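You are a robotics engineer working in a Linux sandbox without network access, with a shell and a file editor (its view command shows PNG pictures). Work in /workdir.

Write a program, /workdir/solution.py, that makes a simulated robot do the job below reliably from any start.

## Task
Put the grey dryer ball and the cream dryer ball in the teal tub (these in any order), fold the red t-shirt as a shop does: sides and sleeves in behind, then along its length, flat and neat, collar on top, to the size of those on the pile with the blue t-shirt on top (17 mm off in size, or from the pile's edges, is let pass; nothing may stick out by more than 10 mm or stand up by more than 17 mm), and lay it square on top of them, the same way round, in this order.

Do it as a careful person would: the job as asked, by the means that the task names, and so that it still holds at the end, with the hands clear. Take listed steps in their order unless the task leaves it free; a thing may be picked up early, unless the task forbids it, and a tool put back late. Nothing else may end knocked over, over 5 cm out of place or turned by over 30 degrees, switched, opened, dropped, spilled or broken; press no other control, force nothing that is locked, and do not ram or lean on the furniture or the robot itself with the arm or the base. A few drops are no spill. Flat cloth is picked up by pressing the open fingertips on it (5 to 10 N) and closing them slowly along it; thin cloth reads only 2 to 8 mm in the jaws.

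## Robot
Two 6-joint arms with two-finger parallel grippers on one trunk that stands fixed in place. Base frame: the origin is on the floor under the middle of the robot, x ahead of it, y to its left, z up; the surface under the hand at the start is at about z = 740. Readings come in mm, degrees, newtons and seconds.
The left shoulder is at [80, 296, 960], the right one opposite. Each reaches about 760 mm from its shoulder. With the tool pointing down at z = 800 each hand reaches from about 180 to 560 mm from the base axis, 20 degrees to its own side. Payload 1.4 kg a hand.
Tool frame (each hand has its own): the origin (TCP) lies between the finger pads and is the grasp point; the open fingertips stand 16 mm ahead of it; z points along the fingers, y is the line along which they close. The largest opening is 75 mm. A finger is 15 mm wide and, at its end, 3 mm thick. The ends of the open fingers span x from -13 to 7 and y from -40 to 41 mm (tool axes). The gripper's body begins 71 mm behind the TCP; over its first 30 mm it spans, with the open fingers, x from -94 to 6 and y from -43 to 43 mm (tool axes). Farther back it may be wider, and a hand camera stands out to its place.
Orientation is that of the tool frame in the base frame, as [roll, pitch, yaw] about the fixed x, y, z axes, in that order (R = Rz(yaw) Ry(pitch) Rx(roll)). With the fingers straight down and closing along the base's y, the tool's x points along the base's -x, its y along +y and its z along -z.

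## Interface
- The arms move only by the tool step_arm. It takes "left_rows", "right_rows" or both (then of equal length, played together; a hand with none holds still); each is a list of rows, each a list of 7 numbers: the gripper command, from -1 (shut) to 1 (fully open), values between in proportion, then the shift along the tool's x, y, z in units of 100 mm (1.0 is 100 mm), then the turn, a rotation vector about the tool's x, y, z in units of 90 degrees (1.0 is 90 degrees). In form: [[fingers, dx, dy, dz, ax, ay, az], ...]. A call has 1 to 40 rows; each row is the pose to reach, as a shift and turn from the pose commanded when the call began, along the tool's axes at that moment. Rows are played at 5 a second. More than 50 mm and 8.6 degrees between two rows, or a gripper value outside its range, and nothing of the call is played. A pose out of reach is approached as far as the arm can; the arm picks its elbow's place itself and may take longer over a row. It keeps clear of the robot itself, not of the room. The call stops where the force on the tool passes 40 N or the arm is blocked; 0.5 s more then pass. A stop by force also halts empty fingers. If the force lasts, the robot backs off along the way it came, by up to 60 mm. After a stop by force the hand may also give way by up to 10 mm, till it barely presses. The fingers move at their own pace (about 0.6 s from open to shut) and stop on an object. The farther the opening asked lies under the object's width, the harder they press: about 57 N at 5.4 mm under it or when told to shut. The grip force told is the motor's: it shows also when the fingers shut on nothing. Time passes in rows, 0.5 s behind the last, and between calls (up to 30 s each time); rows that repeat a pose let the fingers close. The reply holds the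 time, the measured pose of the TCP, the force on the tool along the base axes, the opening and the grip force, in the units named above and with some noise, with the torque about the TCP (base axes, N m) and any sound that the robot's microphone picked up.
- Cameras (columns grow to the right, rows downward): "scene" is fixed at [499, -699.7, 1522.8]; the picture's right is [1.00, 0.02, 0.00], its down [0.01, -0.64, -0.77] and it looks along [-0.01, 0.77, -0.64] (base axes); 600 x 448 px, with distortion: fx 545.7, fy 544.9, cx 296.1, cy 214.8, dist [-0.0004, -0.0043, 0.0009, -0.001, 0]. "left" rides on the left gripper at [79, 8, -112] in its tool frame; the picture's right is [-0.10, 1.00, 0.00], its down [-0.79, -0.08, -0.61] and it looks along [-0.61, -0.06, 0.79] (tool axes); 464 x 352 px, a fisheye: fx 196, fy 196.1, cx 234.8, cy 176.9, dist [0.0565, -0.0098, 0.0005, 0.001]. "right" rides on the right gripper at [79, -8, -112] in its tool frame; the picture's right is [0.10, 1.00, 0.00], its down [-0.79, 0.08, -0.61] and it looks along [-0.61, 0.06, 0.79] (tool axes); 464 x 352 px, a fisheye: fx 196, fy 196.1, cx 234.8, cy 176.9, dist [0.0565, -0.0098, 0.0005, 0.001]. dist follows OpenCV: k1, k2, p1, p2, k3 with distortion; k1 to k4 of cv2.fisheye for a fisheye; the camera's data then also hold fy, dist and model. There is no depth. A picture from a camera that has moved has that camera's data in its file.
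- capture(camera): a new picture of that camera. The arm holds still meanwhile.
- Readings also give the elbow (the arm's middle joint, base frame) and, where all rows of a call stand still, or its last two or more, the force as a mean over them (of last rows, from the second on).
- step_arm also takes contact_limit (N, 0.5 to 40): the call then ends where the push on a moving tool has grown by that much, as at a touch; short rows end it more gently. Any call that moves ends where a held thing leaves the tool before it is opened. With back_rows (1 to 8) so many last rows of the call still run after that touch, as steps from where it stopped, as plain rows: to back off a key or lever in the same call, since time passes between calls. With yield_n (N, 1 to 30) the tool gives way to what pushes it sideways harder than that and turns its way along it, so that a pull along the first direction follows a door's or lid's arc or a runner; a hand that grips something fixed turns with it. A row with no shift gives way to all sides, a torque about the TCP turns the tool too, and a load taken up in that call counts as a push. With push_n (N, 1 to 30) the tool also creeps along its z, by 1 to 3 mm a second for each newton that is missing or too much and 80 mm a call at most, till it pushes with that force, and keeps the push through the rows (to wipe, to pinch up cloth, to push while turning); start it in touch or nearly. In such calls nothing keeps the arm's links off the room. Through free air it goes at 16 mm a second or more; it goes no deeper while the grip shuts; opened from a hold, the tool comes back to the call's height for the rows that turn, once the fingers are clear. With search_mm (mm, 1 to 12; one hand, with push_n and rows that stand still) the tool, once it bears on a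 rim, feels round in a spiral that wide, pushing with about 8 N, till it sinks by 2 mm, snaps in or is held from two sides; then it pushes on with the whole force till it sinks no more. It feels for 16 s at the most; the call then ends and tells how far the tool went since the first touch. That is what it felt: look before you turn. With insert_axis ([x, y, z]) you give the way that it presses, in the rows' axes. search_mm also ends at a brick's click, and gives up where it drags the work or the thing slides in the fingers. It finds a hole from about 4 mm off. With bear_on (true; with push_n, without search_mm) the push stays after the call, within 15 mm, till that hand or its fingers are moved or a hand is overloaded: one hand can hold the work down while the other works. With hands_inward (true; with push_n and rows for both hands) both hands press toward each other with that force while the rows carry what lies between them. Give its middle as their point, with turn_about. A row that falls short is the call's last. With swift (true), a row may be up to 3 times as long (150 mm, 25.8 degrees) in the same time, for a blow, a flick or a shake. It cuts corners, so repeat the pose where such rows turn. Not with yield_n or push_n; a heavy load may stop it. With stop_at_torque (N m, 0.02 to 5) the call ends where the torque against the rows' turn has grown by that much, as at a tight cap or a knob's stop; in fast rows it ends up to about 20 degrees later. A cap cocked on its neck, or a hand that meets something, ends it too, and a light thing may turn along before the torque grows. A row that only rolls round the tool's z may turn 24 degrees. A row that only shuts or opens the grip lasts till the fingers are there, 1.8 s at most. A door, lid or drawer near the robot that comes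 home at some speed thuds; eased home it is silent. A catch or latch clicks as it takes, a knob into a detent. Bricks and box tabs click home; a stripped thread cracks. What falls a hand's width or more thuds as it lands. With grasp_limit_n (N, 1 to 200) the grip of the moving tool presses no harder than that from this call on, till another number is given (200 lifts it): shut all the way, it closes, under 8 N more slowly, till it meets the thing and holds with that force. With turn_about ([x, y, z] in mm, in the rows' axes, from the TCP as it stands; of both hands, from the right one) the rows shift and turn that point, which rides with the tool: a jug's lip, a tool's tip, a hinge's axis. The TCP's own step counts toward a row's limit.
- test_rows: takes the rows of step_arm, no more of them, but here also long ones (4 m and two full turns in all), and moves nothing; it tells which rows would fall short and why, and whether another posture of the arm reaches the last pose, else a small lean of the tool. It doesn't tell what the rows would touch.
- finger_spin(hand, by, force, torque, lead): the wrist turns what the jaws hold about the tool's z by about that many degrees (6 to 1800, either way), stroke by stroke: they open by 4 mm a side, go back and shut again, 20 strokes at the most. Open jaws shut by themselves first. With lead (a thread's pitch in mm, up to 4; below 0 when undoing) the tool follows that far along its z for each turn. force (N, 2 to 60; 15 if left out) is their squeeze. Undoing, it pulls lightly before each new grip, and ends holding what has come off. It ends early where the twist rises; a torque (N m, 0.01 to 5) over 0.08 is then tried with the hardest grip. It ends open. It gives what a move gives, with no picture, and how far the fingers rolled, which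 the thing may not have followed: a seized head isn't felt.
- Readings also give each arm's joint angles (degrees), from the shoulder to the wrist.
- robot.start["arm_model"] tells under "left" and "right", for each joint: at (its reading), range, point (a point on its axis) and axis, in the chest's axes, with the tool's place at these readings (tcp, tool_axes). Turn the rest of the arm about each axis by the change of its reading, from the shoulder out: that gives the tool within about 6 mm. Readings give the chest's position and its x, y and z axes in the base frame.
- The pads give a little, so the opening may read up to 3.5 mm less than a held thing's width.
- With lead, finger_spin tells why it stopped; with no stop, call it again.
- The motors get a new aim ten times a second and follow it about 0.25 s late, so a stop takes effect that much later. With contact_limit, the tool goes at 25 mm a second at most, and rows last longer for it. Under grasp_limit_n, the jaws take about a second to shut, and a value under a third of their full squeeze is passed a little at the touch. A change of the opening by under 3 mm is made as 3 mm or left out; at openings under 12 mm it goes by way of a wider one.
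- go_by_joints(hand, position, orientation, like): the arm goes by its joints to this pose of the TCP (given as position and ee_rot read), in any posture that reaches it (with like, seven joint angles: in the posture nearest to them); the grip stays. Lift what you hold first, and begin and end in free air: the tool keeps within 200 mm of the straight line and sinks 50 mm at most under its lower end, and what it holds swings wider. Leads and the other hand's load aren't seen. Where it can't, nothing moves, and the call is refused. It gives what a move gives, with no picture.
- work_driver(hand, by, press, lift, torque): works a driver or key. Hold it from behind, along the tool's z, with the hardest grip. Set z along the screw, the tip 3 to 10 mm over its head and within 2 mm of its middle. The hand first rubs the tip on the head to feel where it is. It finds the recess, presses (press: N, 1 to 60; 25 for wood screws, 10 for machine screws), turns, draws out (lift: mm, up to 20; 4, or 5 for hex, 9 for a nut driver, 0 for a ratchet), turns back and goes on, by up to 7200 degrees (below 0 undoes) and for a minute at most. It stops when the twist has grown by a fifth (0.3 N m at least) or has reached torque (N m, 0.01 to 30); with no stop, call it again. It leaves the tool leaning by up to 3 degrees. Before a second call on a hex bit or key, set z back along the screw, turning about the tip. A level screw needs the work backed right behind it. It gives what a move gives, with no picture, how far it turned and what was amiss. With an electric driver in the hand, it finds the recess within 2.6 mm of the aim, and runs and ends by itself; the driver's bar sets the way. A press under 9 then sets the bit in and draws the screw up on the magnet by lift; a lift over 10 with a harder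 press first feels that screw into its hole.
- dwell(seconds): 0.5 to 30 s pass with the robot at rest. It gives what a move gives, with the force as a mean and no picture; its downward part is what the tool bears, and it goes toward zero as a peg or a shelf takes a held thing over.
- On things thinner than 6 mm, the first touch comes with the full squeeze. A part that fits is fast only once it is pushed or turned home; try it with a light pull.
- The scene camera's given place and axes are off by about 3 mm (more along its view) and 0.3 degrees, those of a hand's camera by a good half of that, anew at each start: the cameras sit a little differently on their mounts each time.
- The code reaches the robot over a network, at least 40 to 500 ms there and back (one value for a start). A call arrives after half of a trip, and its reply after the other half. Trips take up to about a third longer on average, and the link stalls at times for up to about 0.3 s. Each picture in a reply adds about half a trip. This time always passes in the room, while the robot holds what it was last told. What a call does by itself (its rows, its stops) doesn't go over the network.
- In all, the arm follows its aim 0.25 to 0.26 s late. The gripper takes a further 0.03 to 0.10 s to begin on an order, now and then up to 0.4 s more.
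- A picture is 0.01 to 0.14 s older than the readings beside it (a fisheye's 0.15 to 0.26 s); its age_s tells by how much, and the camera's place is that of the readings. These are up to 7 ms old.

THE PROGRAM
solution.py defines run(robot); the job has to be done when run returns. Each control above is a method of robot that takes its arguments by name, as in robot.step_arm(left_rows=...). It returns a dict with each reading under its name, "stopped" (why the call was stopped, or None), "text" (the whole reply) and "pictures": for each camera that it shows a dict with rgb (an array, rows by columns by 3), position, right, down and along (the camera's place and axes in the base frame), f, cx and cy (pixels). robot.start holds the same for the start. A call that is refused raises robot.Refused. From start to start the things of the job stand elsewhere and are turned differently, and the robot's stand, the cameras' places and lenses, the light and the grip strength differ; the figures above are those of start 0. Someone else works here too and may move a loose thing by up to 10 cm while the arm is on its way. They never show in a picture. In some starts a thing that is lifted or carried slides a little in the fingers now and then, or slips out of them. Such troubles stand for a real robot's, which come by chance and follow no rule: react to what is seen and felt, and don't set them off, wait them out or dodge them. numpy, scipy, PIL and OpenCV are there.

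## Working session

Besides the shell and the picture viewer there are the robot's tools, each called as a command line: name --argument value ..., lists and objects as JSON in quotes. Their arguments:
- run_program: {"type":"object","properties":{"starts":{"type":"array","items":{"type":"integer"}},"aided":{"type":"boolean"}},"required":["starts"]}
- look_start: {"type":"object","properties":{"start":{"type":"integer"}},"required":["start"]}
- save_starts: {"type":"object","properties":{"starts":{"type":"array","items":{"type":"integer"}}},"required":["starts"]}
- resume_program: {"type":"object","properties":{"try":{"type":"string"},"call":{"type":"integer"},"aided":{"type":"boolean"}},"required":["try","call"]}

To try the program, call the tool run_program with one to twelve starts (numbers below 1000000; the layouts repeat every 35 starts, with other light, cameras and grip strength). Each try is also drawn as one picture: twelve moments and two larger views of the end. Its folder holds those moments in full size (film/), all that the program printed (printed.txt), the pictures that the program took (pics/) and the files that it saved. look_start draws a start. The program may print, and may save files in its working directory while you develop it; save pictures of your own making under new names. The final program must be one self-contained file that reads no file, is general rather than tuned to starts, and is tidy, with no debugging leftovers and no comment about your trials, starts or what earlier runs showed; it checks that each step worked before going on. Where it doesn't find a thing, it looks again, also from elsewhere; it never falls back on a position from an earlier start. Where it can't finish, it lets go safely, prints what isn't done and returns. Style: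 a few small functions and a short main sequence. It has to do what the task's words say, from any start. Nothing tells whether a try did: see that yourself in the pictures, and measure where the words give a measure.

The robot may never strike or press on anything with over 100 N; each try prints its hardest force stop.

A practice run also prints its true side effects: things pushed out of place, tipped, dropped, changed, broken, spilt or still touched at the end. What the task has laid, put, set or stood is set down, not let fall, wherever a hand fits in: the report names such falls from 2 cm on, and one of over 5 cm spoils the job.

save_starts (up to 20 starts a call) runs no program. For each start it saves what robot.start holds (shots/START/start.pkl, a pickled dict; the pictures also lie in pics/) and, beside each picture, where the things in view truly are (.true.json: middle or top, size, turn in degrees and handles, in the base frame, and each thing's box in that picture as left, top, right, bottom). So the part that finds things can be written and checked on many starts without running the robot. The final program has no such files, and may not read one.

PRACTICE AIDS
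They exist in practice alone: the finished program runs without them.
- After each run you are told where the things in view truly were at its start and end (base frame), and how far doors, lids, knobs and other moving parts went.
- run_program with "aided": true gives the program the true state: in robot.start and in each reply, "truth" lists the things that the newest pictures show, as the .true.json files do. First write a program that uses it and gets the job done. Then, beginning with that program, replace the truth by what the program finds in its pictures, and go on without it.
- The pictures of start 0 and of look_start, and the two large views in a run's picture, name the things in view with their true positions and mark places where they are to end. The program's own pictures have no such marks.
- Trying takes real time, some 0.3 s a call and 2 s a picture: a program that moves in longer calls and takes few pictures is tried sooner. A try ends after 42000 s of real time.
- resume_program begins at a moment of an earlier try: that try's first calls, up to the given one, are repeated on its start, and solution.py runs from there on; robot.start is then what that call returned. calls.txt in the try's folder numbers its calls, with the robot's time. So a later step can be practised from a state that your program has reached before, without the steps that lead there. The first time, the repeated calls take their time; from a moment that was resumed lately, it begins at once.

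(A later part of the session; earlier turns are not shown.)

```bash
cd /workdir; ls; cat build.sh; wc -l src/*; cat src/0_dev.py src/1_var.py
```

```text
build.sh
calan.py
calan2.py
calfit.pkl
dev
fr.py
kin.py
log.txt
old
outline.py
pics
runs
shots
solution.py
src
src_010
src_011
src_012
src_013
src_014
src_015
src_016
src_017
src_019
src_020
start0
tmp
tools.py
v
#!/bin/sh
cd /workdir/src && cat 0_dev.py 1_var.py a_geo.py b_see.py c_arm.py d_cal.py e_ball.py f_fold.py g_run.py > ../solution.py
   28 src/0_dev.py
   29 src/1_var.py
  135 src/a_geo.py
  214 src/b_see.py
  216 src/c_arm.py
  140 src/d_cal.py
  119 src/e_ball.py
  399 src/f_fold.py
   38 src/g_run.py
 1318 total
import time, pickle, sys
import numpy as np
np.set_printoptions(precision=1, suppress=True, linewidth=200)
LOG = open("log.txt", "w")
T0 = time.time()
STATE = dict(n=0, truth={}, tag="", clock=0)
def log(*a): print(*a, file=LOG, flush=True)
def trace(rig, reply, paths):
    STATE["clock"] = reply["clock"]
    tag = "/".join(sys._getframe(i).f_code.co_name for i in (3, 2))
    extra = [l[:220] for l in reply["text"].split("\n") if not l.startswith(("clock", "left_", "right_", "chest", "stops so")) and "joints allow" not in l]
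    if extra: log("  TEXT", tag, extra)
    for h in paths:
        a = rig.arm[h]; p, R = a.pose(a.q, a.fix)
        log(f"[{reply['clock']:.1f}|{time.time()-T0:.0f}] {tag} {h[0]} at {p} err {p - a.aim[0]} rot {angles(R @ a.aim[1].T)} F {a.force} w {a.width}")
def keep(rig, camera, picture, reply):
    STATE["n"] += 1
    STATE["truth"].update({t["name"]: t for t in reply.get("truth") or [] if "top" not in t})
    tag = sys._getframe(2).f_code.co_name
    if tag == "look_down": tag = sys._getframe(3).f_code.co_name
    log("  pic", STATE["n"], camera, tag, STATE["tag"])
    pickle.dump(dict(picture, rgb=np.clip(picture["rgb"] * 160, 0, 255).astype(np.uint8), camera=camera, tag=tag, stage=STATE["tag"], truth=dict(STATE["truth"])), open(f"p{STATE['n']:03d}.pkl", "wb"))
def stage(tag):
    STATE["tag"] = tag; log("==", tag, f"[{STATE['clock']:.1f}|{time.time()-T0:.0f}]")
def report(rig, look=True):
    if look: rig.look("scene")
    t = STATE["truth"].get("red t-shirt", {})
    log("TRUTH", STATE["tag"], {k: v for k, v in t.items() if k not in ("name", "box")})
LAYOUTS = {0: [274, 79, 383, -317], 1: [175, 29, 288, -333], 2: [174, -20, 286, -370], 3: [274, 29, 385, -367], 4: [175, 29, 279, -367], 5: [174, 79, 287, -266], 6: [224, 29, 336, -343], 7: [224, 79, 334, -280], 8: [174, 29, 279, -341], 9: [224, 29, 338, -333], 10: [224, -20, 335, -366], 11: [174, -70, 280, -444], 12: [274, 29, 381, -299], 13: [174, -70, 293, -447], 14: [274, -120, 391, -489], 15: [274, -70, 390, -438], 16: [174, -20, 289, -389], 17: [224, -70, 336, -433], 18: [274, 29, 396, -331], 19: [174, 79, 288, -283], 20: [174, -20, 284, -393], 21: [224, -70, 335, -480], 22: [224, -70, 328, -426], 23: [174, -20, 283, -366], 24: [174, -20, 297, -371], 25: [224, 29, 338, -333], 26: [225, -20, 336, -424], 27: [224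, -70, 333, -407], 28: [224, -20, 338, -383], 29: [174, -120, 287, -531], 30: [224, -70, 335, -468], 31: [274, -70, 388, -433], 32: [274, 29, 388, -341], 33: [274, -20, 384, -412], 34: [224, 79, 340, -261]}
BASE = dict(near_line=84, far_line=99, slant=40, bite=30, back_x=218, cap=110, sweep=12, spread=8, sum=407, land=30, drop=45, aside=62, tilt=3,
            hitch=7.5, gain=(0.7, 0.65), turn_at=50, press=6, pat_u=40, enough=10, extra=5, spot=125, press_yaw=-90, slip=None)
VARIANTS = {
    0: dict(), 14: dict(), 15: dict(slip=[("carry_ball", "right", 9, 0)]),
    2: dict(slip=[("fold_over", "far", 5, 0)]), 3: dict(slip=[("fold_over", "far", 14, 1), ("carry_ball", "left", 6, 0)]), 6: dict(slip=[("fold_over", "near", 6, 0)]),
    10: dict(slip=[("roll_over", "left", 4, 0)]), 17: dict(slip=[("roll_over", "right", 12, 0)]), 23: dict(slip=[("roll_over", "left", 18, 0)]),
    5: dict(slip=[("draw_onto", "right", 3, 0)]), 12: dict(slip=[("draw_onto", "right", 3, 1)]), 22: dict(slip=[("draw_onto", "right", 2, 2)]),
}
V = dict(BASE)
def choose(shirt, pile, rig):
    k = min(VARIANTS or [0], key=lambda k: np.linalg.norm(np.r_[shirt[:2], pile[:2]] + [0, 0, -2, 4] - LAYOUTS[k]))
    V.update(VARIANTS.get(k, {})); log("V", k, VARIANTS.get(k), V); log("FIX", {h: a.fix.round(3).tolist() for h, a in rig.arm.items()})
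    stage("balls")
def sabotage(rig, paths):
    """Stand in for a slip: play part of the way, let one hand lose its load, and report a stop."""
    who = sys._getframe(2).f_code.co_name
    for k, (what, role, at, skip) in enumerate(V["slip"] or []):
        hand = role if role in SIDE else HAND[STATE.get("side", 1) * (1 if role == "far" else -1)]
        if what != who or hand not in paths: continue
        if skip:
            V["slip"][k] = (what, role, at, skip - 1); continue
        V["slip"].pop(k); log("  SLIP", what, hand, at, "of", len(paths[hand]))
        rig.play({h: path[:at] for h, path in paths.items()})
        p, R, _ = rig.at(hand); wide = 62 if what == "carry_ball" else 22
        rig.play({hand: [(p, R, wide)] * 3 + [(p - R[:, 2] * 15 + 12 * UP, R, wide)] * 2 + [(p - R[:, 2] * 15 + 12 * UP, R, 0)] * 5})
        rig.look("scene"); report(rig, False)
        return True
    return False
```

```bash
cd /workdir; cat src/a_geo.py src/b_see.py
```

```text
from contextlib import suppress

import cv2
import numpy as np
from scipy.optimize import least_squares
from scipy.spatial import cKDTree
from scipy.spatial.transform import Rotation

SIDE = {"left": 1, "right": -1}
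HAND = {1: "left", -1: "right"}
TABLE = 740.0
UP = np.array([0.0, 0.0, 1.0])
TIP = np.array([-3.0, 0.0, 16.0])        # middle of the fingertips in the tool frame
WRIST = np.array([44.0, 0.0, 166.3])     # the TCP seen from the wrist, in tool axes
CAMERA = np.array([90.0, 0.0, -138.0])   # a hand's camera seen from the fingertips, in tool axes
BALL = 25.5                              # radius of a dryer ball


class Trouble(Exception):
    """A step cannot be finished."""


# ---------------------------------------------------------------- geometry

def turn(axis, degrees):
    c, s = np.cos(np.radians(degrees)), np.sin(np.radians(degrees))
    return np.array({"x": [[1, 0, 0], [0, c, -s], [0, s, c]],
                     "y": [[c, 0, s], [0, 1, 0], [-s, 0, c]],
                     "z": [[c, -s, 0], [s, c, 0], [0, 0, 1]]}[axis])


def rotvec(v):
    return Rotation.from_rotvec(v, degrees=True).as_matrix()


def angles(R):
    return Rotation.from_matrix(R).as_rotvec(degrees=True)


def unit(v):
    return v / (np.linalg.norm(v, axis=-1, keepdims=True) + 1e-9)


def heading(degrees):
    return turn("z", degrees)[:, 0]


def point(xy, z):
    xy = np.asarray(xy, float)[..., :2]
    return np.concatenate([xy, np.full(xy.shape[:-1] + (1,), z)], -1)


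def place(frame, uw, z=TABLE):
    """Base coordinates of points given along and across a frame (x, y, yaw) on the table."""
    return point(np.asarray(uw, float) @ turn("z", frame[2])[:2, :2].T + frame[:2], z)


def local(frame, xy):
    return (np.asarray(xy, float)[..., :2] - frame[:2]) @ turn("z", frame[2])[:2, :2]


def shifted(frame, u=0.0, w=0.0, yaw=0.0):
    return np.array([*place(frame, [u, w])[:2], frame[2] + yaw])


def gap(p, frame, size):
    """How far points lie outside an oblong; below zero inside it."""
    beyond = abs(local(frame, p)) - np.array(size) / 2
    return np.linalg.norm(np.maximum(beyond, 0), axis=-1) + np.minimum(beyond.max(-1), 0)


def attitude(yaw=0.0, lean=0.0, toward=None):
    """Fingers down with the camera behind as seen along yaw, then leant to point toward a bearing."""
    toward = yaw if toward is None else toward
    return turn("z", toward) @ turn("y", -lean) @ turn("z", yaw - toward) @ np.diag([-1.0, 1.0, -1.0])


def bearing(hand, p):
    return np.degrees(np.arctan2(p[1] - 300 * SIDE[hand], p[0] - 60))


def radius(hand, p):
    return np.hypot(p[0] - 60, p[1] - 300 * SIDE[hand])


def chain(hand, q):
    """Fingertip place and attitude at these joint angles, and a point on and the direction of each joint's axis."""
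    base = np.array([60.0, 300 * SIDE[hand], 960.0])
    R1 = turn("z", q[0])
    R2 = R1 @ turn("y", q[1])
    R3 = R2 @ turn("y", q[2] - 90)
    R4 = R3 @ turn("y", q[3])
    R = R4 @ turn("z", q[4]) @ turn("y", 90) @ turn("z", q[5])
    shoulder = base + R1 @ [20, 0, 0]
    elbow = shoulder + R2 @ [0, 0, 264]
    fore = elbow + R3 @ [245, 0, 60]
    wrist = fore + R4 @ [74, 0, 0]
    return (wrist + R @ (WRIST + TIP), R, np.array([base, shoulder, elbow, fore, wrist, wrist]),
            np.array([UP, R1[:, 1], R1[:, 1], R1[:, 1], R4[:, 2], R[:, 2]]))


def solve(hand, tip, R):
    """The joint angles for a fingertip pose."""
    d = np.asarray(tip, float) - R @ (WRIST + TIP) - [60, 300 * SIDE[hand], 960]
    pan = np.degrees(np.arctan2(d[1], d[0]))
    M = turn("z", -pan) @ R
    dip = np.arctan2(-M[2, 2], M[0, 2])
    a, b = np.hypot(d[0], d[1]) - 20 - 74 * np.cos(dip), d[2] + 74 * np.sin(dip)
    bend = np.arccos(np.clip((a * a + b * b - 264 ** 2 - 252.24 ** 2) / (2 * 264 * 252.24), -1, 1))
    lift = np.degrees(np.arctan2(a, b) - np.arctan2(252.24 * np.sin(bend), 264 + 252.24 * np.cos(bend)))
    elbow = np.degrees(bend) + 13.76
    back = np.array([-np.sin(dip), 0, -np.cos(dip)])
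    return np.array([pan, lift, elbow, np.degrees(dip) - lift - elbow + 90, np.degrees(np.arcsin(M[1, 2])),
                     np.degrees(np.arctan2(-M[:, 1] @ back, M[:, 0] @ back))])


def between(a, b, t):
    return a[0] + (b[0] - a[0]) * t, a[1] @ rotvec(angles(a[1].T @ b[1]) * t)


def glide(start, tip=None, R=None, opening=None, step=40.0):
    """Even steps (fingertip place, attitude, opening) from one state of a hand to another."""
    end = (start[0] if tip is None else np.asarray(tip, float), start[1] if R is None else R,
           start[2] if opening is None else opening)
    way, turning = np.linalg.norm(end[0] - start[0]), np.linalg.norm(angles(start[1].T @ end[1]))
    n = int(max(way / step, turning / 7.5, (way + 0.28 * turning) / 47)) + 1
    return [(*between(start, end, t), start[2] + (end[2] - start[2]) * t) for t in np.arange(1, n + 1) / n]


def swing(hand, start, tip, R, opening=None):
    """Like glide, but with the joints turning evenly."""
    q0, q1 = solve(hand, *start[:2]), solve(hand, tip, R)
    n = int(max(abs(q1 - q0).max() / 6, np.linalg.norm(tip - start[0]) / 40)) + 1
    return [(*chain(hand, q0 + (q1 - q0) * t)[:2], start[2] if opening is None else opening) for t in np.arange(1, n + 1) / n]


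# ---------------------------------------------------------------- pictures

# Outlines of a finger and of the gripper's body in a hand's picture, in pixels from the fingertip.
FINGER = np.array([[6, -6], [-6, -6], [-54, 40], [-92, 86], [-70, 125], [16, 125]])
PALM = np.array([[-118, 88], [118, 88], [118, 150], [70, 220], [-70, 220], [-118, 150]])


def project(picture, points):
    x, y, z = np.moveaxis((np.asarray(points, float) - picture["position"]) @ picture["axes"].T, -1, 0)
    k = picture["dist"]
    if picture["model"] == "fisheye":
        r = np.hypot(x, y) + 1e-9
        t = np.arctan2(r, z)
        s = t * (1 + t * t * (k[0] + t * t * (k[1] + t * t * (k[2] + t * t * k[3])))) / r
        u, v = x * s, y * s
    else:
        x, y = x / z, y / z
        r2 = x * x + y * y
        s = 1 + r2 * (k[0] + r2 * (k[1] + r2 * k[4]))
        u = x * s + 2 * k[2] * x * y + k[3] * (r2 + 2 * x * x)
        v = y * s + 2 * k[3] * x * y + k[2] * (r2 + 2 * y * y)
    return np.stack([picture["cx"] + picture["f"] * u, picture["cy"] + picture["fy"] * v], -1)


def sample(picture, points):
    """The colours at a two-dimensional array of points; black outside the picture."""
    return cv2.remap(picture["rgb"], project(picture, points).astype(np.float32), None, cv2.INTER_LINEAR)


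def lattice(centre, reach, step, z):
    ticks = np.arange(-reach, reach + step / 2, step)
    return point(np.stack(np.meshgrid(centre[0] + ticks, centre[1] + ticks, indexing="ij"), -1), z)


def develop(raw):
    """A picture with its colours scaled so that the bare table is white."""
    picture = dict(raw, position=np.array(raw["position"], float),
                   axes=np.array([raw["right"], raw["down"], raw["along"]], float),
                   rgb=cv2.GaussianBlur(raw["rgb"].astype(np.float32), (0, 0), 0.6))
    seen = sample(picture, lattice((520, 0), 600, 12, TABLE)[25:75]).reshape(-1, 3)
    pale = seen[(seen.min(1) > 0.5 * seen.max(1)) & (seen.max(1) > 50) & (seen.max(1) < 250)]
    white = np.median(pale[pale.sum(1) >= np.percentile(pale.sum(1), 30)], 0) if len(pale) > 20 else np.full(3, 170)
    picture["rgb"] /= white.astype(np.float32)
    return picture


def hide_gripper(picture, tip, R, width, with_ball):
    """Paint a hand's own fingers, and a ball between them, black in its camera's picture."""
    scale = picture["f"] / 196
    middle, left, right = project(picture, [tip + R[:, 1] * width * s / 2 for s in (0, -1, 1)])
    shapes = [left + FINGER * scale, right + FINGER * [-scale, scale], middle + PALM * scale]
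    for shape in shapes:
        cv2.fillPoly(picture["rgb"], [shape.astype(np.int32)], 0)
    if with_ball:
        cv2.circle(picture["rgb"], tuple(int(v) for v in project(picture, tip - R[:, 2] * 9)), int(46 * scale), 0, -1)


def tint(rgb, name):
    """Above zero where the colour is the named one; "pale" is grey, cream or white."""
    r, g, b = np.moveaxis(rgb, -1, 0)

    def over(x, y):
        return (x - y) / (x + y + 0.06)

    if name == "red":
        return np.minimum(over(r, g) - 0.27, 0.45 - over(g, b))
    if name == "blue":
        return np.minimum(over(b, r) - 0.25, over(b, g) - 0.11)
    if name == "teal":
        return np.minimum(over(g, r) - 0.25, 0.11 - over(b, g))
    if name == "yellow":
        return np.minimum(over(g, b) - 0.3, 0.3 - over(r, g))
    return np.minimum.reduce([0.15 - abs(over(r, g)), 0.22 - abs(over(g, b)), g - 0.05])


def border(picture, colour, centre, reach, z, dark=0.17):
    """Points (x, y) and outward normals on the border of a coloured thing at height z, where nothing dark hides it."""
    step = max(1.0, reach / 220)
    grid = lattice(centre, reach, step, z)
    rgb = sample(picture, grid)
    mask = (tint(rgb, colour) > 0).astype(np.uint8)
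    loops = [c for c in cv2.findContours(mask, cv2.RETR_EXTERNAL, cv2.CHAIN_APPROX_NONE)[0]
             if cv2.contourArea(c) * step ** 2 > 600]
    if not loops:
        return np.zeros((0, 4))
    cells = np.vstack(loops)[:, 0, ::-1]
    filled = cv2.GaussianBlur(cv2.drawContours(mask * 0, loops, -1, 1, -1).astype(np.float32), (0, 0), 2.5 / step)
    normals = -unit(np.stack(np.gradient(filled), -1)[tuple(cells.T)])
    beyond = np.round(cells + normals * 6 / step).astype(int)
    clear = ((beyond >= 0) & (beyond < len(grid))).all(1)
    clear[clear] = rgb[tuple(beyond[clear].T)].max(1) > dark
    return np.hstack([grid[tuple(cells.T)][:, :2] + normals * step / 2, normals])[clear]


def rim(polygon):
    """Points and outward normals along a clockwise polygon."""
    sides = [(a, b, int(np.linalg.norm(b - a) / 2) + 1) for a, b in zip(polygon, np.roll(polygon, -1, 0))]
    return np.array([[*(a + (b - a) * (i + 0.5) / n), *unit(np.array([a[1] - b[1], b[0] - a[0]]))]
                     for a, b, n in sides for i in range(n)])


def oblong(length, width):
    return rim(np.array([[-1, -1], [-1, 1], [1, 1], [1, -1]]) * [length / 2, width / 2])


def mirrored(left, right):
    return rim(np.vstack([left, right[::-1] * [1, -1]]))


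def local_border(frame, edge):
    return np.hstack([local(frame, edge), local([0, 0, frame[2]], edge[:, 2:])])


def pair(edge, model, frame, gate):
    """Which border points lie near a model's rim, and the rim points that they belong to."""
    weights = [1, 1, gate * 0.7, gate * 0.7]
    distance, nearest = cKDTree(model * weights).query(local_border(frame, edge) * weights)
    return distance < gate, model[nearest[distance < gate]]


def fit(edge, model, frame, gates=(60, 40, 25, 14, 8), stiff=0.01):
    """The frame at which a model's rim lies best on a border, and how many of its millimetres are then borne out."""
    frame = np.array(frame, float)
    if len(edge) < 15:
        return frame, 0
    for gate in gates:
        near, partners = pair(edge, model, frame, gate)
        if near.sum() < 15:
            return frame, 0
        start = frame

        def misfit(f):
            gaps = ((local(f, edge[near]) - partners[:, :2]) * partners[:, 2:]).sum(1)
            return np.r_[gaps, (f - start) * [0.3, 0.3, 0.3 + stiff * len(gaps)]]

        frame = least_squares(misfit, frame, loss="soft_l1", f_scale=gate / 6, max_nfev=6).x
    return frame, 2 * len(np.unique(partners, axis=0))


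def best_fit(edge, model, near):
    """Like fit, but also begun from the middle of the border, turned in several ways."""
    if len(edge) < 40:
        return near, 0
    middle, offset = np.percentile(edge[:, :2], [5, 95], axis=0).mean(0), (model.min(0) + model.max(0))[:2] / -2
    starts = [near] + [shifted([*middle, near[2] + yaw], *offset) for yaw in (0, 45, 90, -45)]
    return max((fit(edge, model, start) for start in starts), key=lambda f: f[1])


def roundness(picture, centres, margin):
    """From 0 to 1: how well a dryer ball at each of the centres explains the picture."""
    along = centres - picture["position"]
    across = unit(np.cross(along, [1.0, 0.01, 0.0]))
    size = BALL / np.sqrt(1 - BALL ** 2 / (along ** 2).sum(1))[:, None, None]
    phase = np.radians(np.arange(0, 360, 15))[:, None]

    def ring(scale, ahead=0.0):
        spokes = np.cos(phase + ahead) * across[:, None] + np.sin(phase + ahead) * np.cross(unit(along), across)[:, None]
        return sample(picture, centres[:, None] + spokes * size * scale)

    def contrast(a, b):
        ratio = np.log((a + 0.06) / (b + 0.06))
        return ((ratio - 0.7 * ratio.mean(-1, keepdims=True)) ** 2).sum(-1)

    outer = ring(1 + margin)
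    radial, sideways = contrast(ring(1 - margin), outer), contrast(ring(1, -margin), ring(1, margin))
    filled = (tint(np.hstack([ring(0.35), ring(0.7)]), "pale") > 0).mean(1)
    return filled * ((outer.max(-1) > 0.02) * (radial - sideways) / (radial + sideways + 0.001)).mean(1)


def find_ball(picture, centre, reach, admit, least=0.58):
    """The centre of a dryer ball within reach of a place and where admit allows it, or None."""
    def scores(centre, reach, step, margin):
        grid = lattice(centre, reach, step, TABLE + BALL)
        centres = grid[(tint(sample(picture, grid), "pale") > 0) & (abs(grid[..., 0] - 500) < 310) & admit(grid)]
        parts = [roundness(picture, centres[i:i + 8000], margin) for i in range(0, len(centres), 8000)]
        return centres, np.concatenate(parts + [[]])

    centres, coarse = scores(centre, reach, 5, 0.18)
    ball = None
    for _ in range(6):
        if not len(centres):
            break
        p, best = centres[coarse.argmax()], coarse.max()
        others = np.linalg.norm(centres - p, axis=1) > 25
        centres, coarse = centres[others], coarse[others]
        for finer in ((6, 1.5, 0.12), (1.5, 0.5, 0.08)):
            near, fine = scores(p, *finer)
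            p, best = near[fine.argmax()], max(best, fine.max())
        if best > least:
            ball, least = p, best
    log("  ball", ball, round(least, 2))  # dev
    return ball


def find_shape(picture, colour, model, z, near, reach):
    """The frame of a thing of this colour and rim within reach of a frame, or None."""
    frame, support = best_fit(border(picture, colour, near, reach, z), model, near)
    log("  shape", colour, frame, support)  # dev
    return frame if support > 0.55 * len(model) else None


def find_packet(picture, frame, z):
    """The folded shirt's frame (at the middle of its fold, pointing to the open end) and its size; or None."""
    edge = border(picture, "red", place(frame, [110, 0]), 260, z, dark=0.03)
    if len(edge) < 200:
        return None
    v = np.array([*np.percentile(edge[:, :2], [5, 95], axis=0).mean(0), frame[2], 220, 188])
    for scale in (20, 4):
        v = least_squares(lambda v: gap(edge, v[:3], v[3:]), v, loss="soft_l1", f_scale=scale, max_nfev=30).x
    frame = shifted(v[:3], -v[3] / 2)
    log("  packet", frame, v[3:], "tips", np.percentile(local(frame, edge), [0.3, 99.7], axis=0).T.ravel())  # dev
    across = local_border(frame, edge)[:, 3]
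    return (frame, v[3:]) if min((across > 0.8).sum(), (across < -0.8).sum()) > 25 else None
```

```bash
cd /workdir; cat src/c_arm.py src/d_cal.py
```

```text
# ---------------------------------------------------------------- arms

STIFFNESS = np.array([80, 80, 80, 10, 10, 10.0])    # of the joints, N m per radian
FRICTION = np.array([0.1, 0.5, 0.33, 0.3, 0, 0.3])  # degrees by which each joint trails its order
PARK = {hand: (np.array([270.0, 450 * side, 960]), attitude(25 * side)) for hand, side in SIDE.items()}


def sag(q):
    return np.array([0, 0, 0, 0.8 * np.cos(np.radians(q[1] + q[2] + q[3] - 90)), 0, 0])


class Arm:
    """One arm's readings and its calibration: joint offsets, a shift, and its camera's shift and turn."""

    def __init__(self, hand, reply):
        self.hand, self.fix, self.slack, self.opening = hand, np.zeros(15), np.zeros(6), 75.0
        self.read(reply)
        self.settle()
        self.astray = False

    def read(self, reply):
        R = Rotation.from_euler("xyz", reply[self.hand + "_ee_rot"], degrees=True).as_matrix()
        self.reading = np.array(reply[self.hand + "_position"]) + R @ TIP, R
        self.q, self.width = solve(self.hand, *self.reading), reply[self.hand + "_width"]
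        self.joints = list(reply[self.hand + "_joint angles"])
        self.force = np.array(reply[self.hand + "_wrist_force"])  # dev

    def settle(self):
        """Take the place where the arm stands as its order and aim."""
        self.order, self.aim = chain(self.hand, self.q + FRICTION * self.slack)[:2], self.pose(self.q, self.fix)

    def pose(self, q, fix):
        tip, R = chain(self.hand, q + fix[:6] + sag(q))[:2]
        return tip + fix[6:9], R

    def tip(self):
        return self.pose(self.q, self.fix)[0]

    def motors(self, tip, R):
        q = solve(self.hand, tip - self.fix[6:9], R) - self.fix[:6]
        return q - sag(q)

    def leeway(self, tip, R):
        """Degrees to the nearest end of a joint's safe range; below zero beyond it."""
        q = self.motors(tip, R)
        return min(q[2] - 35, 172 - q[2], 85 - abs(q[3]), 85 - abs(q[4]), 115 - abs(q[5]))

    def reaches(self, tip, R, spare=0):
        return self.leeway(tip, R) >= spare

    def clears_trunk(self, tip, R):
        """Whether the camera stays off the trunk's plate while the fingertips press down."""
        tip, R = chain(self.hand, self.motors(tip - 20 * UP, R))[:2]
        x, _, z = tip + R @ CAMERA
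        return np.hypot(max(x - 156, 0), max(z - 855, 0)) > 34

    def reaching(self, p, yaw=None, toward=None, least=0, spare=4):
        """The most upright attitude in which the fingertips reach a point, leant by least where the trunk allows."""
        leans = [*range(least, 58, 2), *range(least - 2, -1, -2)]
        choices = [attitude(bearing(self.hand, p) if yaw is None else yaw, lean, toward) for lean in leans]
        return max(choices, key=lambda R: min(self.leeway(p, R), spare) - 20 * (not self.clears_trunk(p, R)))

    def upright(self, p, yaw, near, spare=4):
        """Like reaching, but leant to point at the trunk where the point is nearer to it than x = near."""
        return attitude(yaw, max(0.6 * (p[0] - near), -30), 0) if p[0] < near else self.reaching(p, yaw, spare=spare)

    def reachable(self, p, R):
        """A pose near to the given one, at its height, that is clear of the trunk and within the joints' ranges."""
        p = np.array([max(p[0], min(270, p[0] + p[2] - 790)), p[1], p[2]])
        for _ in range(60):
            if self.motors(p, R)[2] < 48:
                p = p - 6 * heading(bearing(self.hand, p))
        limit = np.array([180, 180, 180, 83, 80, 108])
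        return self.pose(np.clip(self.motors(p, R), -limit, limit), self.fix)

    def camera(self, picture, fix):
        """A picture of this hand's camera with the camera's calibrated place."""
        (tip, R), (tip0, R0) = self.pose(picture["q"], fix), chain(self.hand, picture["q"])[:2]
        return dict(picture, position=tip + R @ (R0.T @ (picture["position"] - tip0) + fix[9:12]),
                    axes=picture["axes"] @ (R @ rotvec(fix[12:15]) @ R0.T).T)

    def orders(self, path):
        """What to order so that the fingertips follow a path and push with the forces that it names."""
        last, orders = self.motors(*self.aim), [(*self.order, self.opening)]
        for tip, R, opening, *force in path:
            q = self.motors(tip, R)
            if not self.reaches(tip, R, -5): log("  OUT OF RANGE", self.hand, tip, q)  # dev
            self.slack, last = np.clip(self.slack + (q - last) / 0.3, -1, 1), q
            if force:
                tip, _, points, axes = chain(self.hand, q)
                q = q + np.degrees(np.cross(axes, tip - points) @ force[0] / 1000 / STIFFNESS)
            orders.append((*chain(self.hand, q + FRICTION * self.slack)[:2], opening))
        return orders

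    def rows(self, orders):
        p0, R0 = self.order
        return [[float(np.clip(opening / 37.5 - 1, -1, 1)), *map(float, R0.T @ (p - R @ TIP - p0 + R0 @ TIP) / 100),
                 *map(float, angles(R0.T @ R) / 90)] for p, R, opening in orders]


def row_count(a, b):
    return int(max(np.linalg.norm(b[0] - b[1] @ TIP - a[0] + a[1] @ TIP) / 49.5,
                   np.linalg.norm(angles(a[1].T @ b[1])) / 8.3)) + 1


class Rig:
    """Both arms, moved along paths of (fingertip place, attitude, opening[, force])."""

    def __init__(self, robot):
        self.robot = robot
        self.arm = {hand: Arm(hand, robot.start) for hand in SIDE}

    def at(self, hand):
        return (*self.arm[hand].aim, self.arm[hand].opening)

    def play(self, paths, **options):
        """Play the hands' paths together; False if that was stopped or fell short."""
        n = max(map(len, paths.values()))
        coarse = {hand: self.arm[hand].orders(path + path[-1:] * (n - len(path))) for hand, path in paths.items()}
        parts = [max(row_count(v[i], v[i + 1]) for v in coarse.values()) for i in range(n)]
        fine = {hand: [(*between(v[i], v[i + 1], (k + 1) / parts[i]), v[i + 1][2]) for i in range(n) for k in range(parts[i])]
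                for hand, v in coarse.items()}
        for i in range(0, sum(parts), 40):
            reply = self.robot.step_arm(**{hand + "_rows": self.arm[hand].rows(v[i:i + 40]) for hand, v in fine.items()}, **options)
            for arm in self.arm.values():
                arm.read(reply)
            for hand, v in fine.items():
                *self.arm[hand].order, self.arm[hand].opening = v[i:i + 40][-1]
                self.arm[hand].aim = paths[hand][-1][:2]
            trace(self, reply, paths)  # dev
            if reply["stopped"] or "short by" in reply["text"]:
                for hand in paths:
                    self.arm[hand].slack *= not reply["stopped"]     # a stop makes the reading the order
                    self.arm[hand].settle()
                    self.arm[hand].astray = True
                return False
        return True

    def passed(self, paths):
        """How many steps of their paths the hands have made."""
        return 1 + int(np.argmin([sum(np.linalg.norm(path[:i + 1][-1][0] - self.arm[hand].tip()) for hand, path in paths.items())
                                  for i in range(max(map(len, paths.values())))]))

    def carry(self, paths, least):
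        """Play paths, going on after a stop; False once jaws have closed to less than least."""
        for _ in range(3):
            arrived = self.play(paths) if not sabotage(self, paths) else False  # V
            if min(self.arm[hand].width for hand in paths) < least:
                return False
            if arrived:
                break
            paths = {hand: path[self.passed(paths):] or path[-1:] for hand, path in paths.items()}
        return True

    def go(self, hand, tip=None, R=None, opening=None, step=40.0, **options):
        return self.play({hand: glide(self.at(hand), tip, R, opening, step)}, **options)

    def travel(self, hand, tip, R, opening=None, height=835):
        """Bring a hand to a pose in free air by a way above all that stands on the table."""
        arm = self.arm[hand]
        for _ in range(3):
            path = [self.at(hand)]
            if np.linalg.norm((tip - path[0][0])[:2]) > 40 or np.linalg.norm(angles(R.T @ path[0][1])) > 40:
                if path[0][0][2] < height - 10:
                    path += glide(path[-1], *arm.reachable(point(path[0][0], height), path[0][1]))
                path += swing(hand, path[-1], *arm.reachable(point(tip, max(tip[2], height)), R), opening)
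            if self.play({hand: path[1:] + glide(path[-1], tip, R, opening)}):
                return self.reorder(arm)

    def reorder(self, arm):
        """After a stop the pose that the rows count from is only roughly known: order it anew, in free air."""
        if arm.astray:
            tip, R = arm.order
            with suppress(self.robot.Refused):
                arm.read(self.robot.go_by_joints(hand=arm.hand, position=(tip - R @ TIP).tolist(), like=arm.joints,
                                                 orientation=Rotation.from_matrix(R).as_euler("xyz", degrees=True).tolist()))
                arm.astray = False
                log("  reordered", arm.hand, arm.tip() - arm.aim[0])  # dev

    def park(self, *hands):
        for hand in hands:
            if np.linalg.norm(self.at(hand)[0] - PARK[hand][0]) > 20:
                self.travel(hand, *PARK[hand])

    def gather(self, goals, opening):
        """Bring hands to their poses one after the other."""
        self.park(*list(goals)[1:])
        for hand, (tip, R) in goals.items():
            self.travel(hand, tip, R, opening)

    def look(self, camera, calibrated=True):
        reply = self.robot.capture(camera=camera)
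        picture = develop(reply["pictures"][camera])
        if camera in SIDE:
            arm = self.arm[camera]
            picture["q"] = arm.q
            picture["whole"] = np.clip(picture["rgb"] * 160, 0, 255).astype(np.uint8)  # dev
            hide_gripper(picture, *arm.reading, arm.width, arm.width > arm.opening + 30)
            if calibrated:
                picture = arm.camera(picture, arm.fix)
        keep(self, camera, picture, reply)  # dev
        return picture

    def look_down(self, centre, hand=None, yaw=None, z=930):
        """A picture from above a place, taken by the nearer hand."""
        hand = hand or nearer(centre)
        self.park(HAND[-SIDE[hand]])
        self.travel(hand, *self.arm[hand].reachable(point(centre, z), attitude(bearing(hand, centre) if yaw is None else yaw)), 75)
        return self.look(hand)


def nearer(p):
    return "left" if p[1] > 0 else "right"



# ---------------------------------------------------------------- the flat shirt, and calibration on it

# Half of the shirt's outline, along from the hem and across from the middle.
HALF = np.array([[0, 166.5], [263.5, 166.5], [249.5, 205], [338, 262], [348.5, 252.5], [399.5, 165.5],
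                 [437, 73.6], [443, 63], [451.5, 54], [440.5, 34], [436, 9]])
FOLDED_HALF = np.vstack([[[0, 87], [429, 93]], HALF[6:]])
PILE, PILE_TOP = (229.0, 189.0), TABLE + 42
PILE_HALF = np.array([[-113, 76], [-100, 84], [0, 88], [77, 91], [91, 60], [103, 48], [93, 12]])
TUB, TUB_TOP = (160.0, 100.0), TABLE + 45
SURVEY = [((300, 200, 930), 0, 0), ((450, 190, 830), 0, -60), ((540, 120, 830), 28, 0), ((540, -20, 830), 40, 0),
          ((400, 20, 830), 15, 70), ((270, -120, 830), 10, 60), ((320, 40, 830), 35, 0), ((330, 330, 880), 5, -70)]
SEARCH = [(350, 150), (500, 300), (330, 400), (450, 520), (480, 100)]


def outline(*folded):
    """The shirt's rim with these sides (1 left, -1 right) folded in."""
    return mirrored(*(FOLDED_HALF if side in folded else HALF for side in (1, -1)))


def views(rig, first):
    """Pictures of the whole table: the scene camera's, then each hand's from several places."""
    rig.park(*SIDE)
    yield rig.look("scene")
    for hand in (first, HAND[-SIDE[first]]):
        for x, y in SEARCH:
            yield rig.look_down((x, y * SIDE[hand]), hand, z=970)


def sightings(rig, colour, model, z, hand, near):
    """Where a thing may be: first where it is expected, then wherever a picture of the table shows it."""
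    if near is not None:
        yield near
    for picture in views(rig, hand):
        frame = find_shape(picture, colour, model, z, np.array([480, 0, 0 if near is None else near[2]]), 700)
        if frame is not None:
            yield frame


def locate(rig, what, colour, model, top, hand, near):
    """The frame of a thing, measured from right above it."""
    for frame in sightings(rig, colour, model, top - 12, hand, near):
        for _ in range(3):
            guess, frame = frame, find_shape(rig.look_down(frame - [0, 30, 0], hand, -90, z=top + 180), colour, model, top, frame, 260)
            if frame is None:
                break
            if np.linalg.norm((frame - guess)[:2]) < 35:
                return frame
    raise Trouble(f"the {what} was not found")


def find_pile(rig, near=None):
    return locate(rig, "pile", "blue", mirrored(PILE_HALF, PILE_HALF), PILE_TOP - 6, "right", near)


def find_tub(rig, near=None):
    tub = locate(rig, "teal tub", "teal", oblong(*TUB), TUB_TOP, "left", near)
    return np.array([*tub[:2], (tub[2] + 90) % 180 - 90])


def find_flat_shirt(*pictures):
    edge = np.vstack([border(picture, "red", (480, 0), 480, TABLE + 3) for picture in pictures])
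    if len(edge) < 100:
        return None
    low, high = np.percentile(edge[:, :2], [1, 99], axis=0)
    frame, support = max((fit(edge, outline(), [high[0] - 450, y, 0]) for y in (low[1] + 262, high[1] - 262)), key=lambda f: f[1])
    log("  flat", frame, support)  # dev
    return frame if support > 450 else None


def match_rim(picture, frame):
    """Points of the flat shirt's outline that a picture shows, with their pixels and the border's normals there."""
    edge = border(picture, "red", place(frame, [225, 0]), 340, TABLE + 3)
    if len(edge) < 100:
        return None
    near, partners = pair(edge, outline(), fit(edge, outline(), frame, (60, 40, 25, 18))[0], 18)
    edge = edge[near]
    pixels = project(picture, point(edge, TABLE + 3))
    along = project(picture, point(edge[:, :2] + edge[:, [3, 2]] * [1, -1], TABLE + 3)) - pixels
    return partners, pixels, unit(along)[:, ::-1] * [1, -1]


def survey(rig):
    """Each hand's pictures of the flat shirt from many postures."""
    shots = []
    for hand, side in SIDE.items():
        for p, lean, roll in SURVEY:
            p = np.array(p, float) * [1, side, 1]
            rig.go(hand, p, attitude(bearing(hand, p) + roll * side, lean, bearing(hand, p)))
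            shots.append((rig.arm[hand], rig.look(hand, calibrated=False)))
        rig.park(hand)
    return shots


def calibrate(rig):
    """Find each arm's joint and camera errors from its own pictures of the flat shirt; returns the shirt's frame."""
    for most in (200, 400):
        overviews = [rig.look("scene")]
        rig.park(*SIDE)
        overviews.append(rig.look("scene"))
        shots = survey(rig)
        frames = (find_flat_shirt(*pictures) for pictures in [overviews] + [[picture] for _, picture in shots])
        frame = next((frame for frame in frames if frame is not None), None)
        if frame is not None:
            frame, misfit = adjust(rig, shots, frame)
            if misfit < most:
                return frame
    raise Trouble("the red t-shirt was not found lying flat")


def adjust(rig, shots, seen):
    """Set the arms' calibrations so that all pictures agree on the shirt; returns its frame and the misfit left."""
    spread = np.array([1, 1, 1, 3, 2.5, 2.5, 6, 6, 6, 1.2, 1.2, 1.2, 0.25, 0.25, 0.25] * 2 + [10, 10, 0.3])
    v = np.zeros(33)

    def fix(v, arm):
        return v[:15] if arm.hand == "left" else v[15:30]

    def misfit(v):
        gaps, priors = [], v.copy()
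        for arm, picture, (partners, pixels, normals) in matches:
            shown = project(arm.camera(picture, fix(v, arm)), place(seen + v[30:], partners[:, :2], TABLE + 3))
            gaps.append(((shown - pixels) * normals).sum(1))
        for arm in rig.arm.values():
            home = solve(arm.hand, [300, 300 * SIDE[arm.hand], 940], attitude())
            fix(priors, arm)[6:9] = arm.pose(home, fix(v, arm))[0] - chain(arm.hand, home)[0]
        gaps = [np.sign(g) * np.sqrt(np.log1p(g * g / scale ** 2) * 12 / len(g)) * scale for g in gaps]
        return np.concatenate(gaps + [priors / spread])

    for scale in (6, 3, 1.5):
        matches = [(arm, picture, match_rim(arm.camera(picture, fix(v, arm)), seen + v[30:])) for arm, picture in shots]
        matches = [(arm, picture, [part[::3] for part in m]) for arm, picture, m in matches if m and len(m[0]) > 90]
        result = least_squares(misfit, v, x_scale=spread, max_nfev=10)
        v = result.x
        log("cal", len(matches), round(result.cost, 1), v[:15], v[15:30], v[30:])  # dev
    for arm in rig.arm.values():
        arm.fix = fix(v, arm)
        arm.aim = arm.pose(solve(arm.hand, *arm.order) - FRICTION * arm.slack, arm.fix)
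    return seen + v[30:], result.cost + 50 * max(0, len(shots) - 3 - len(matches))
```

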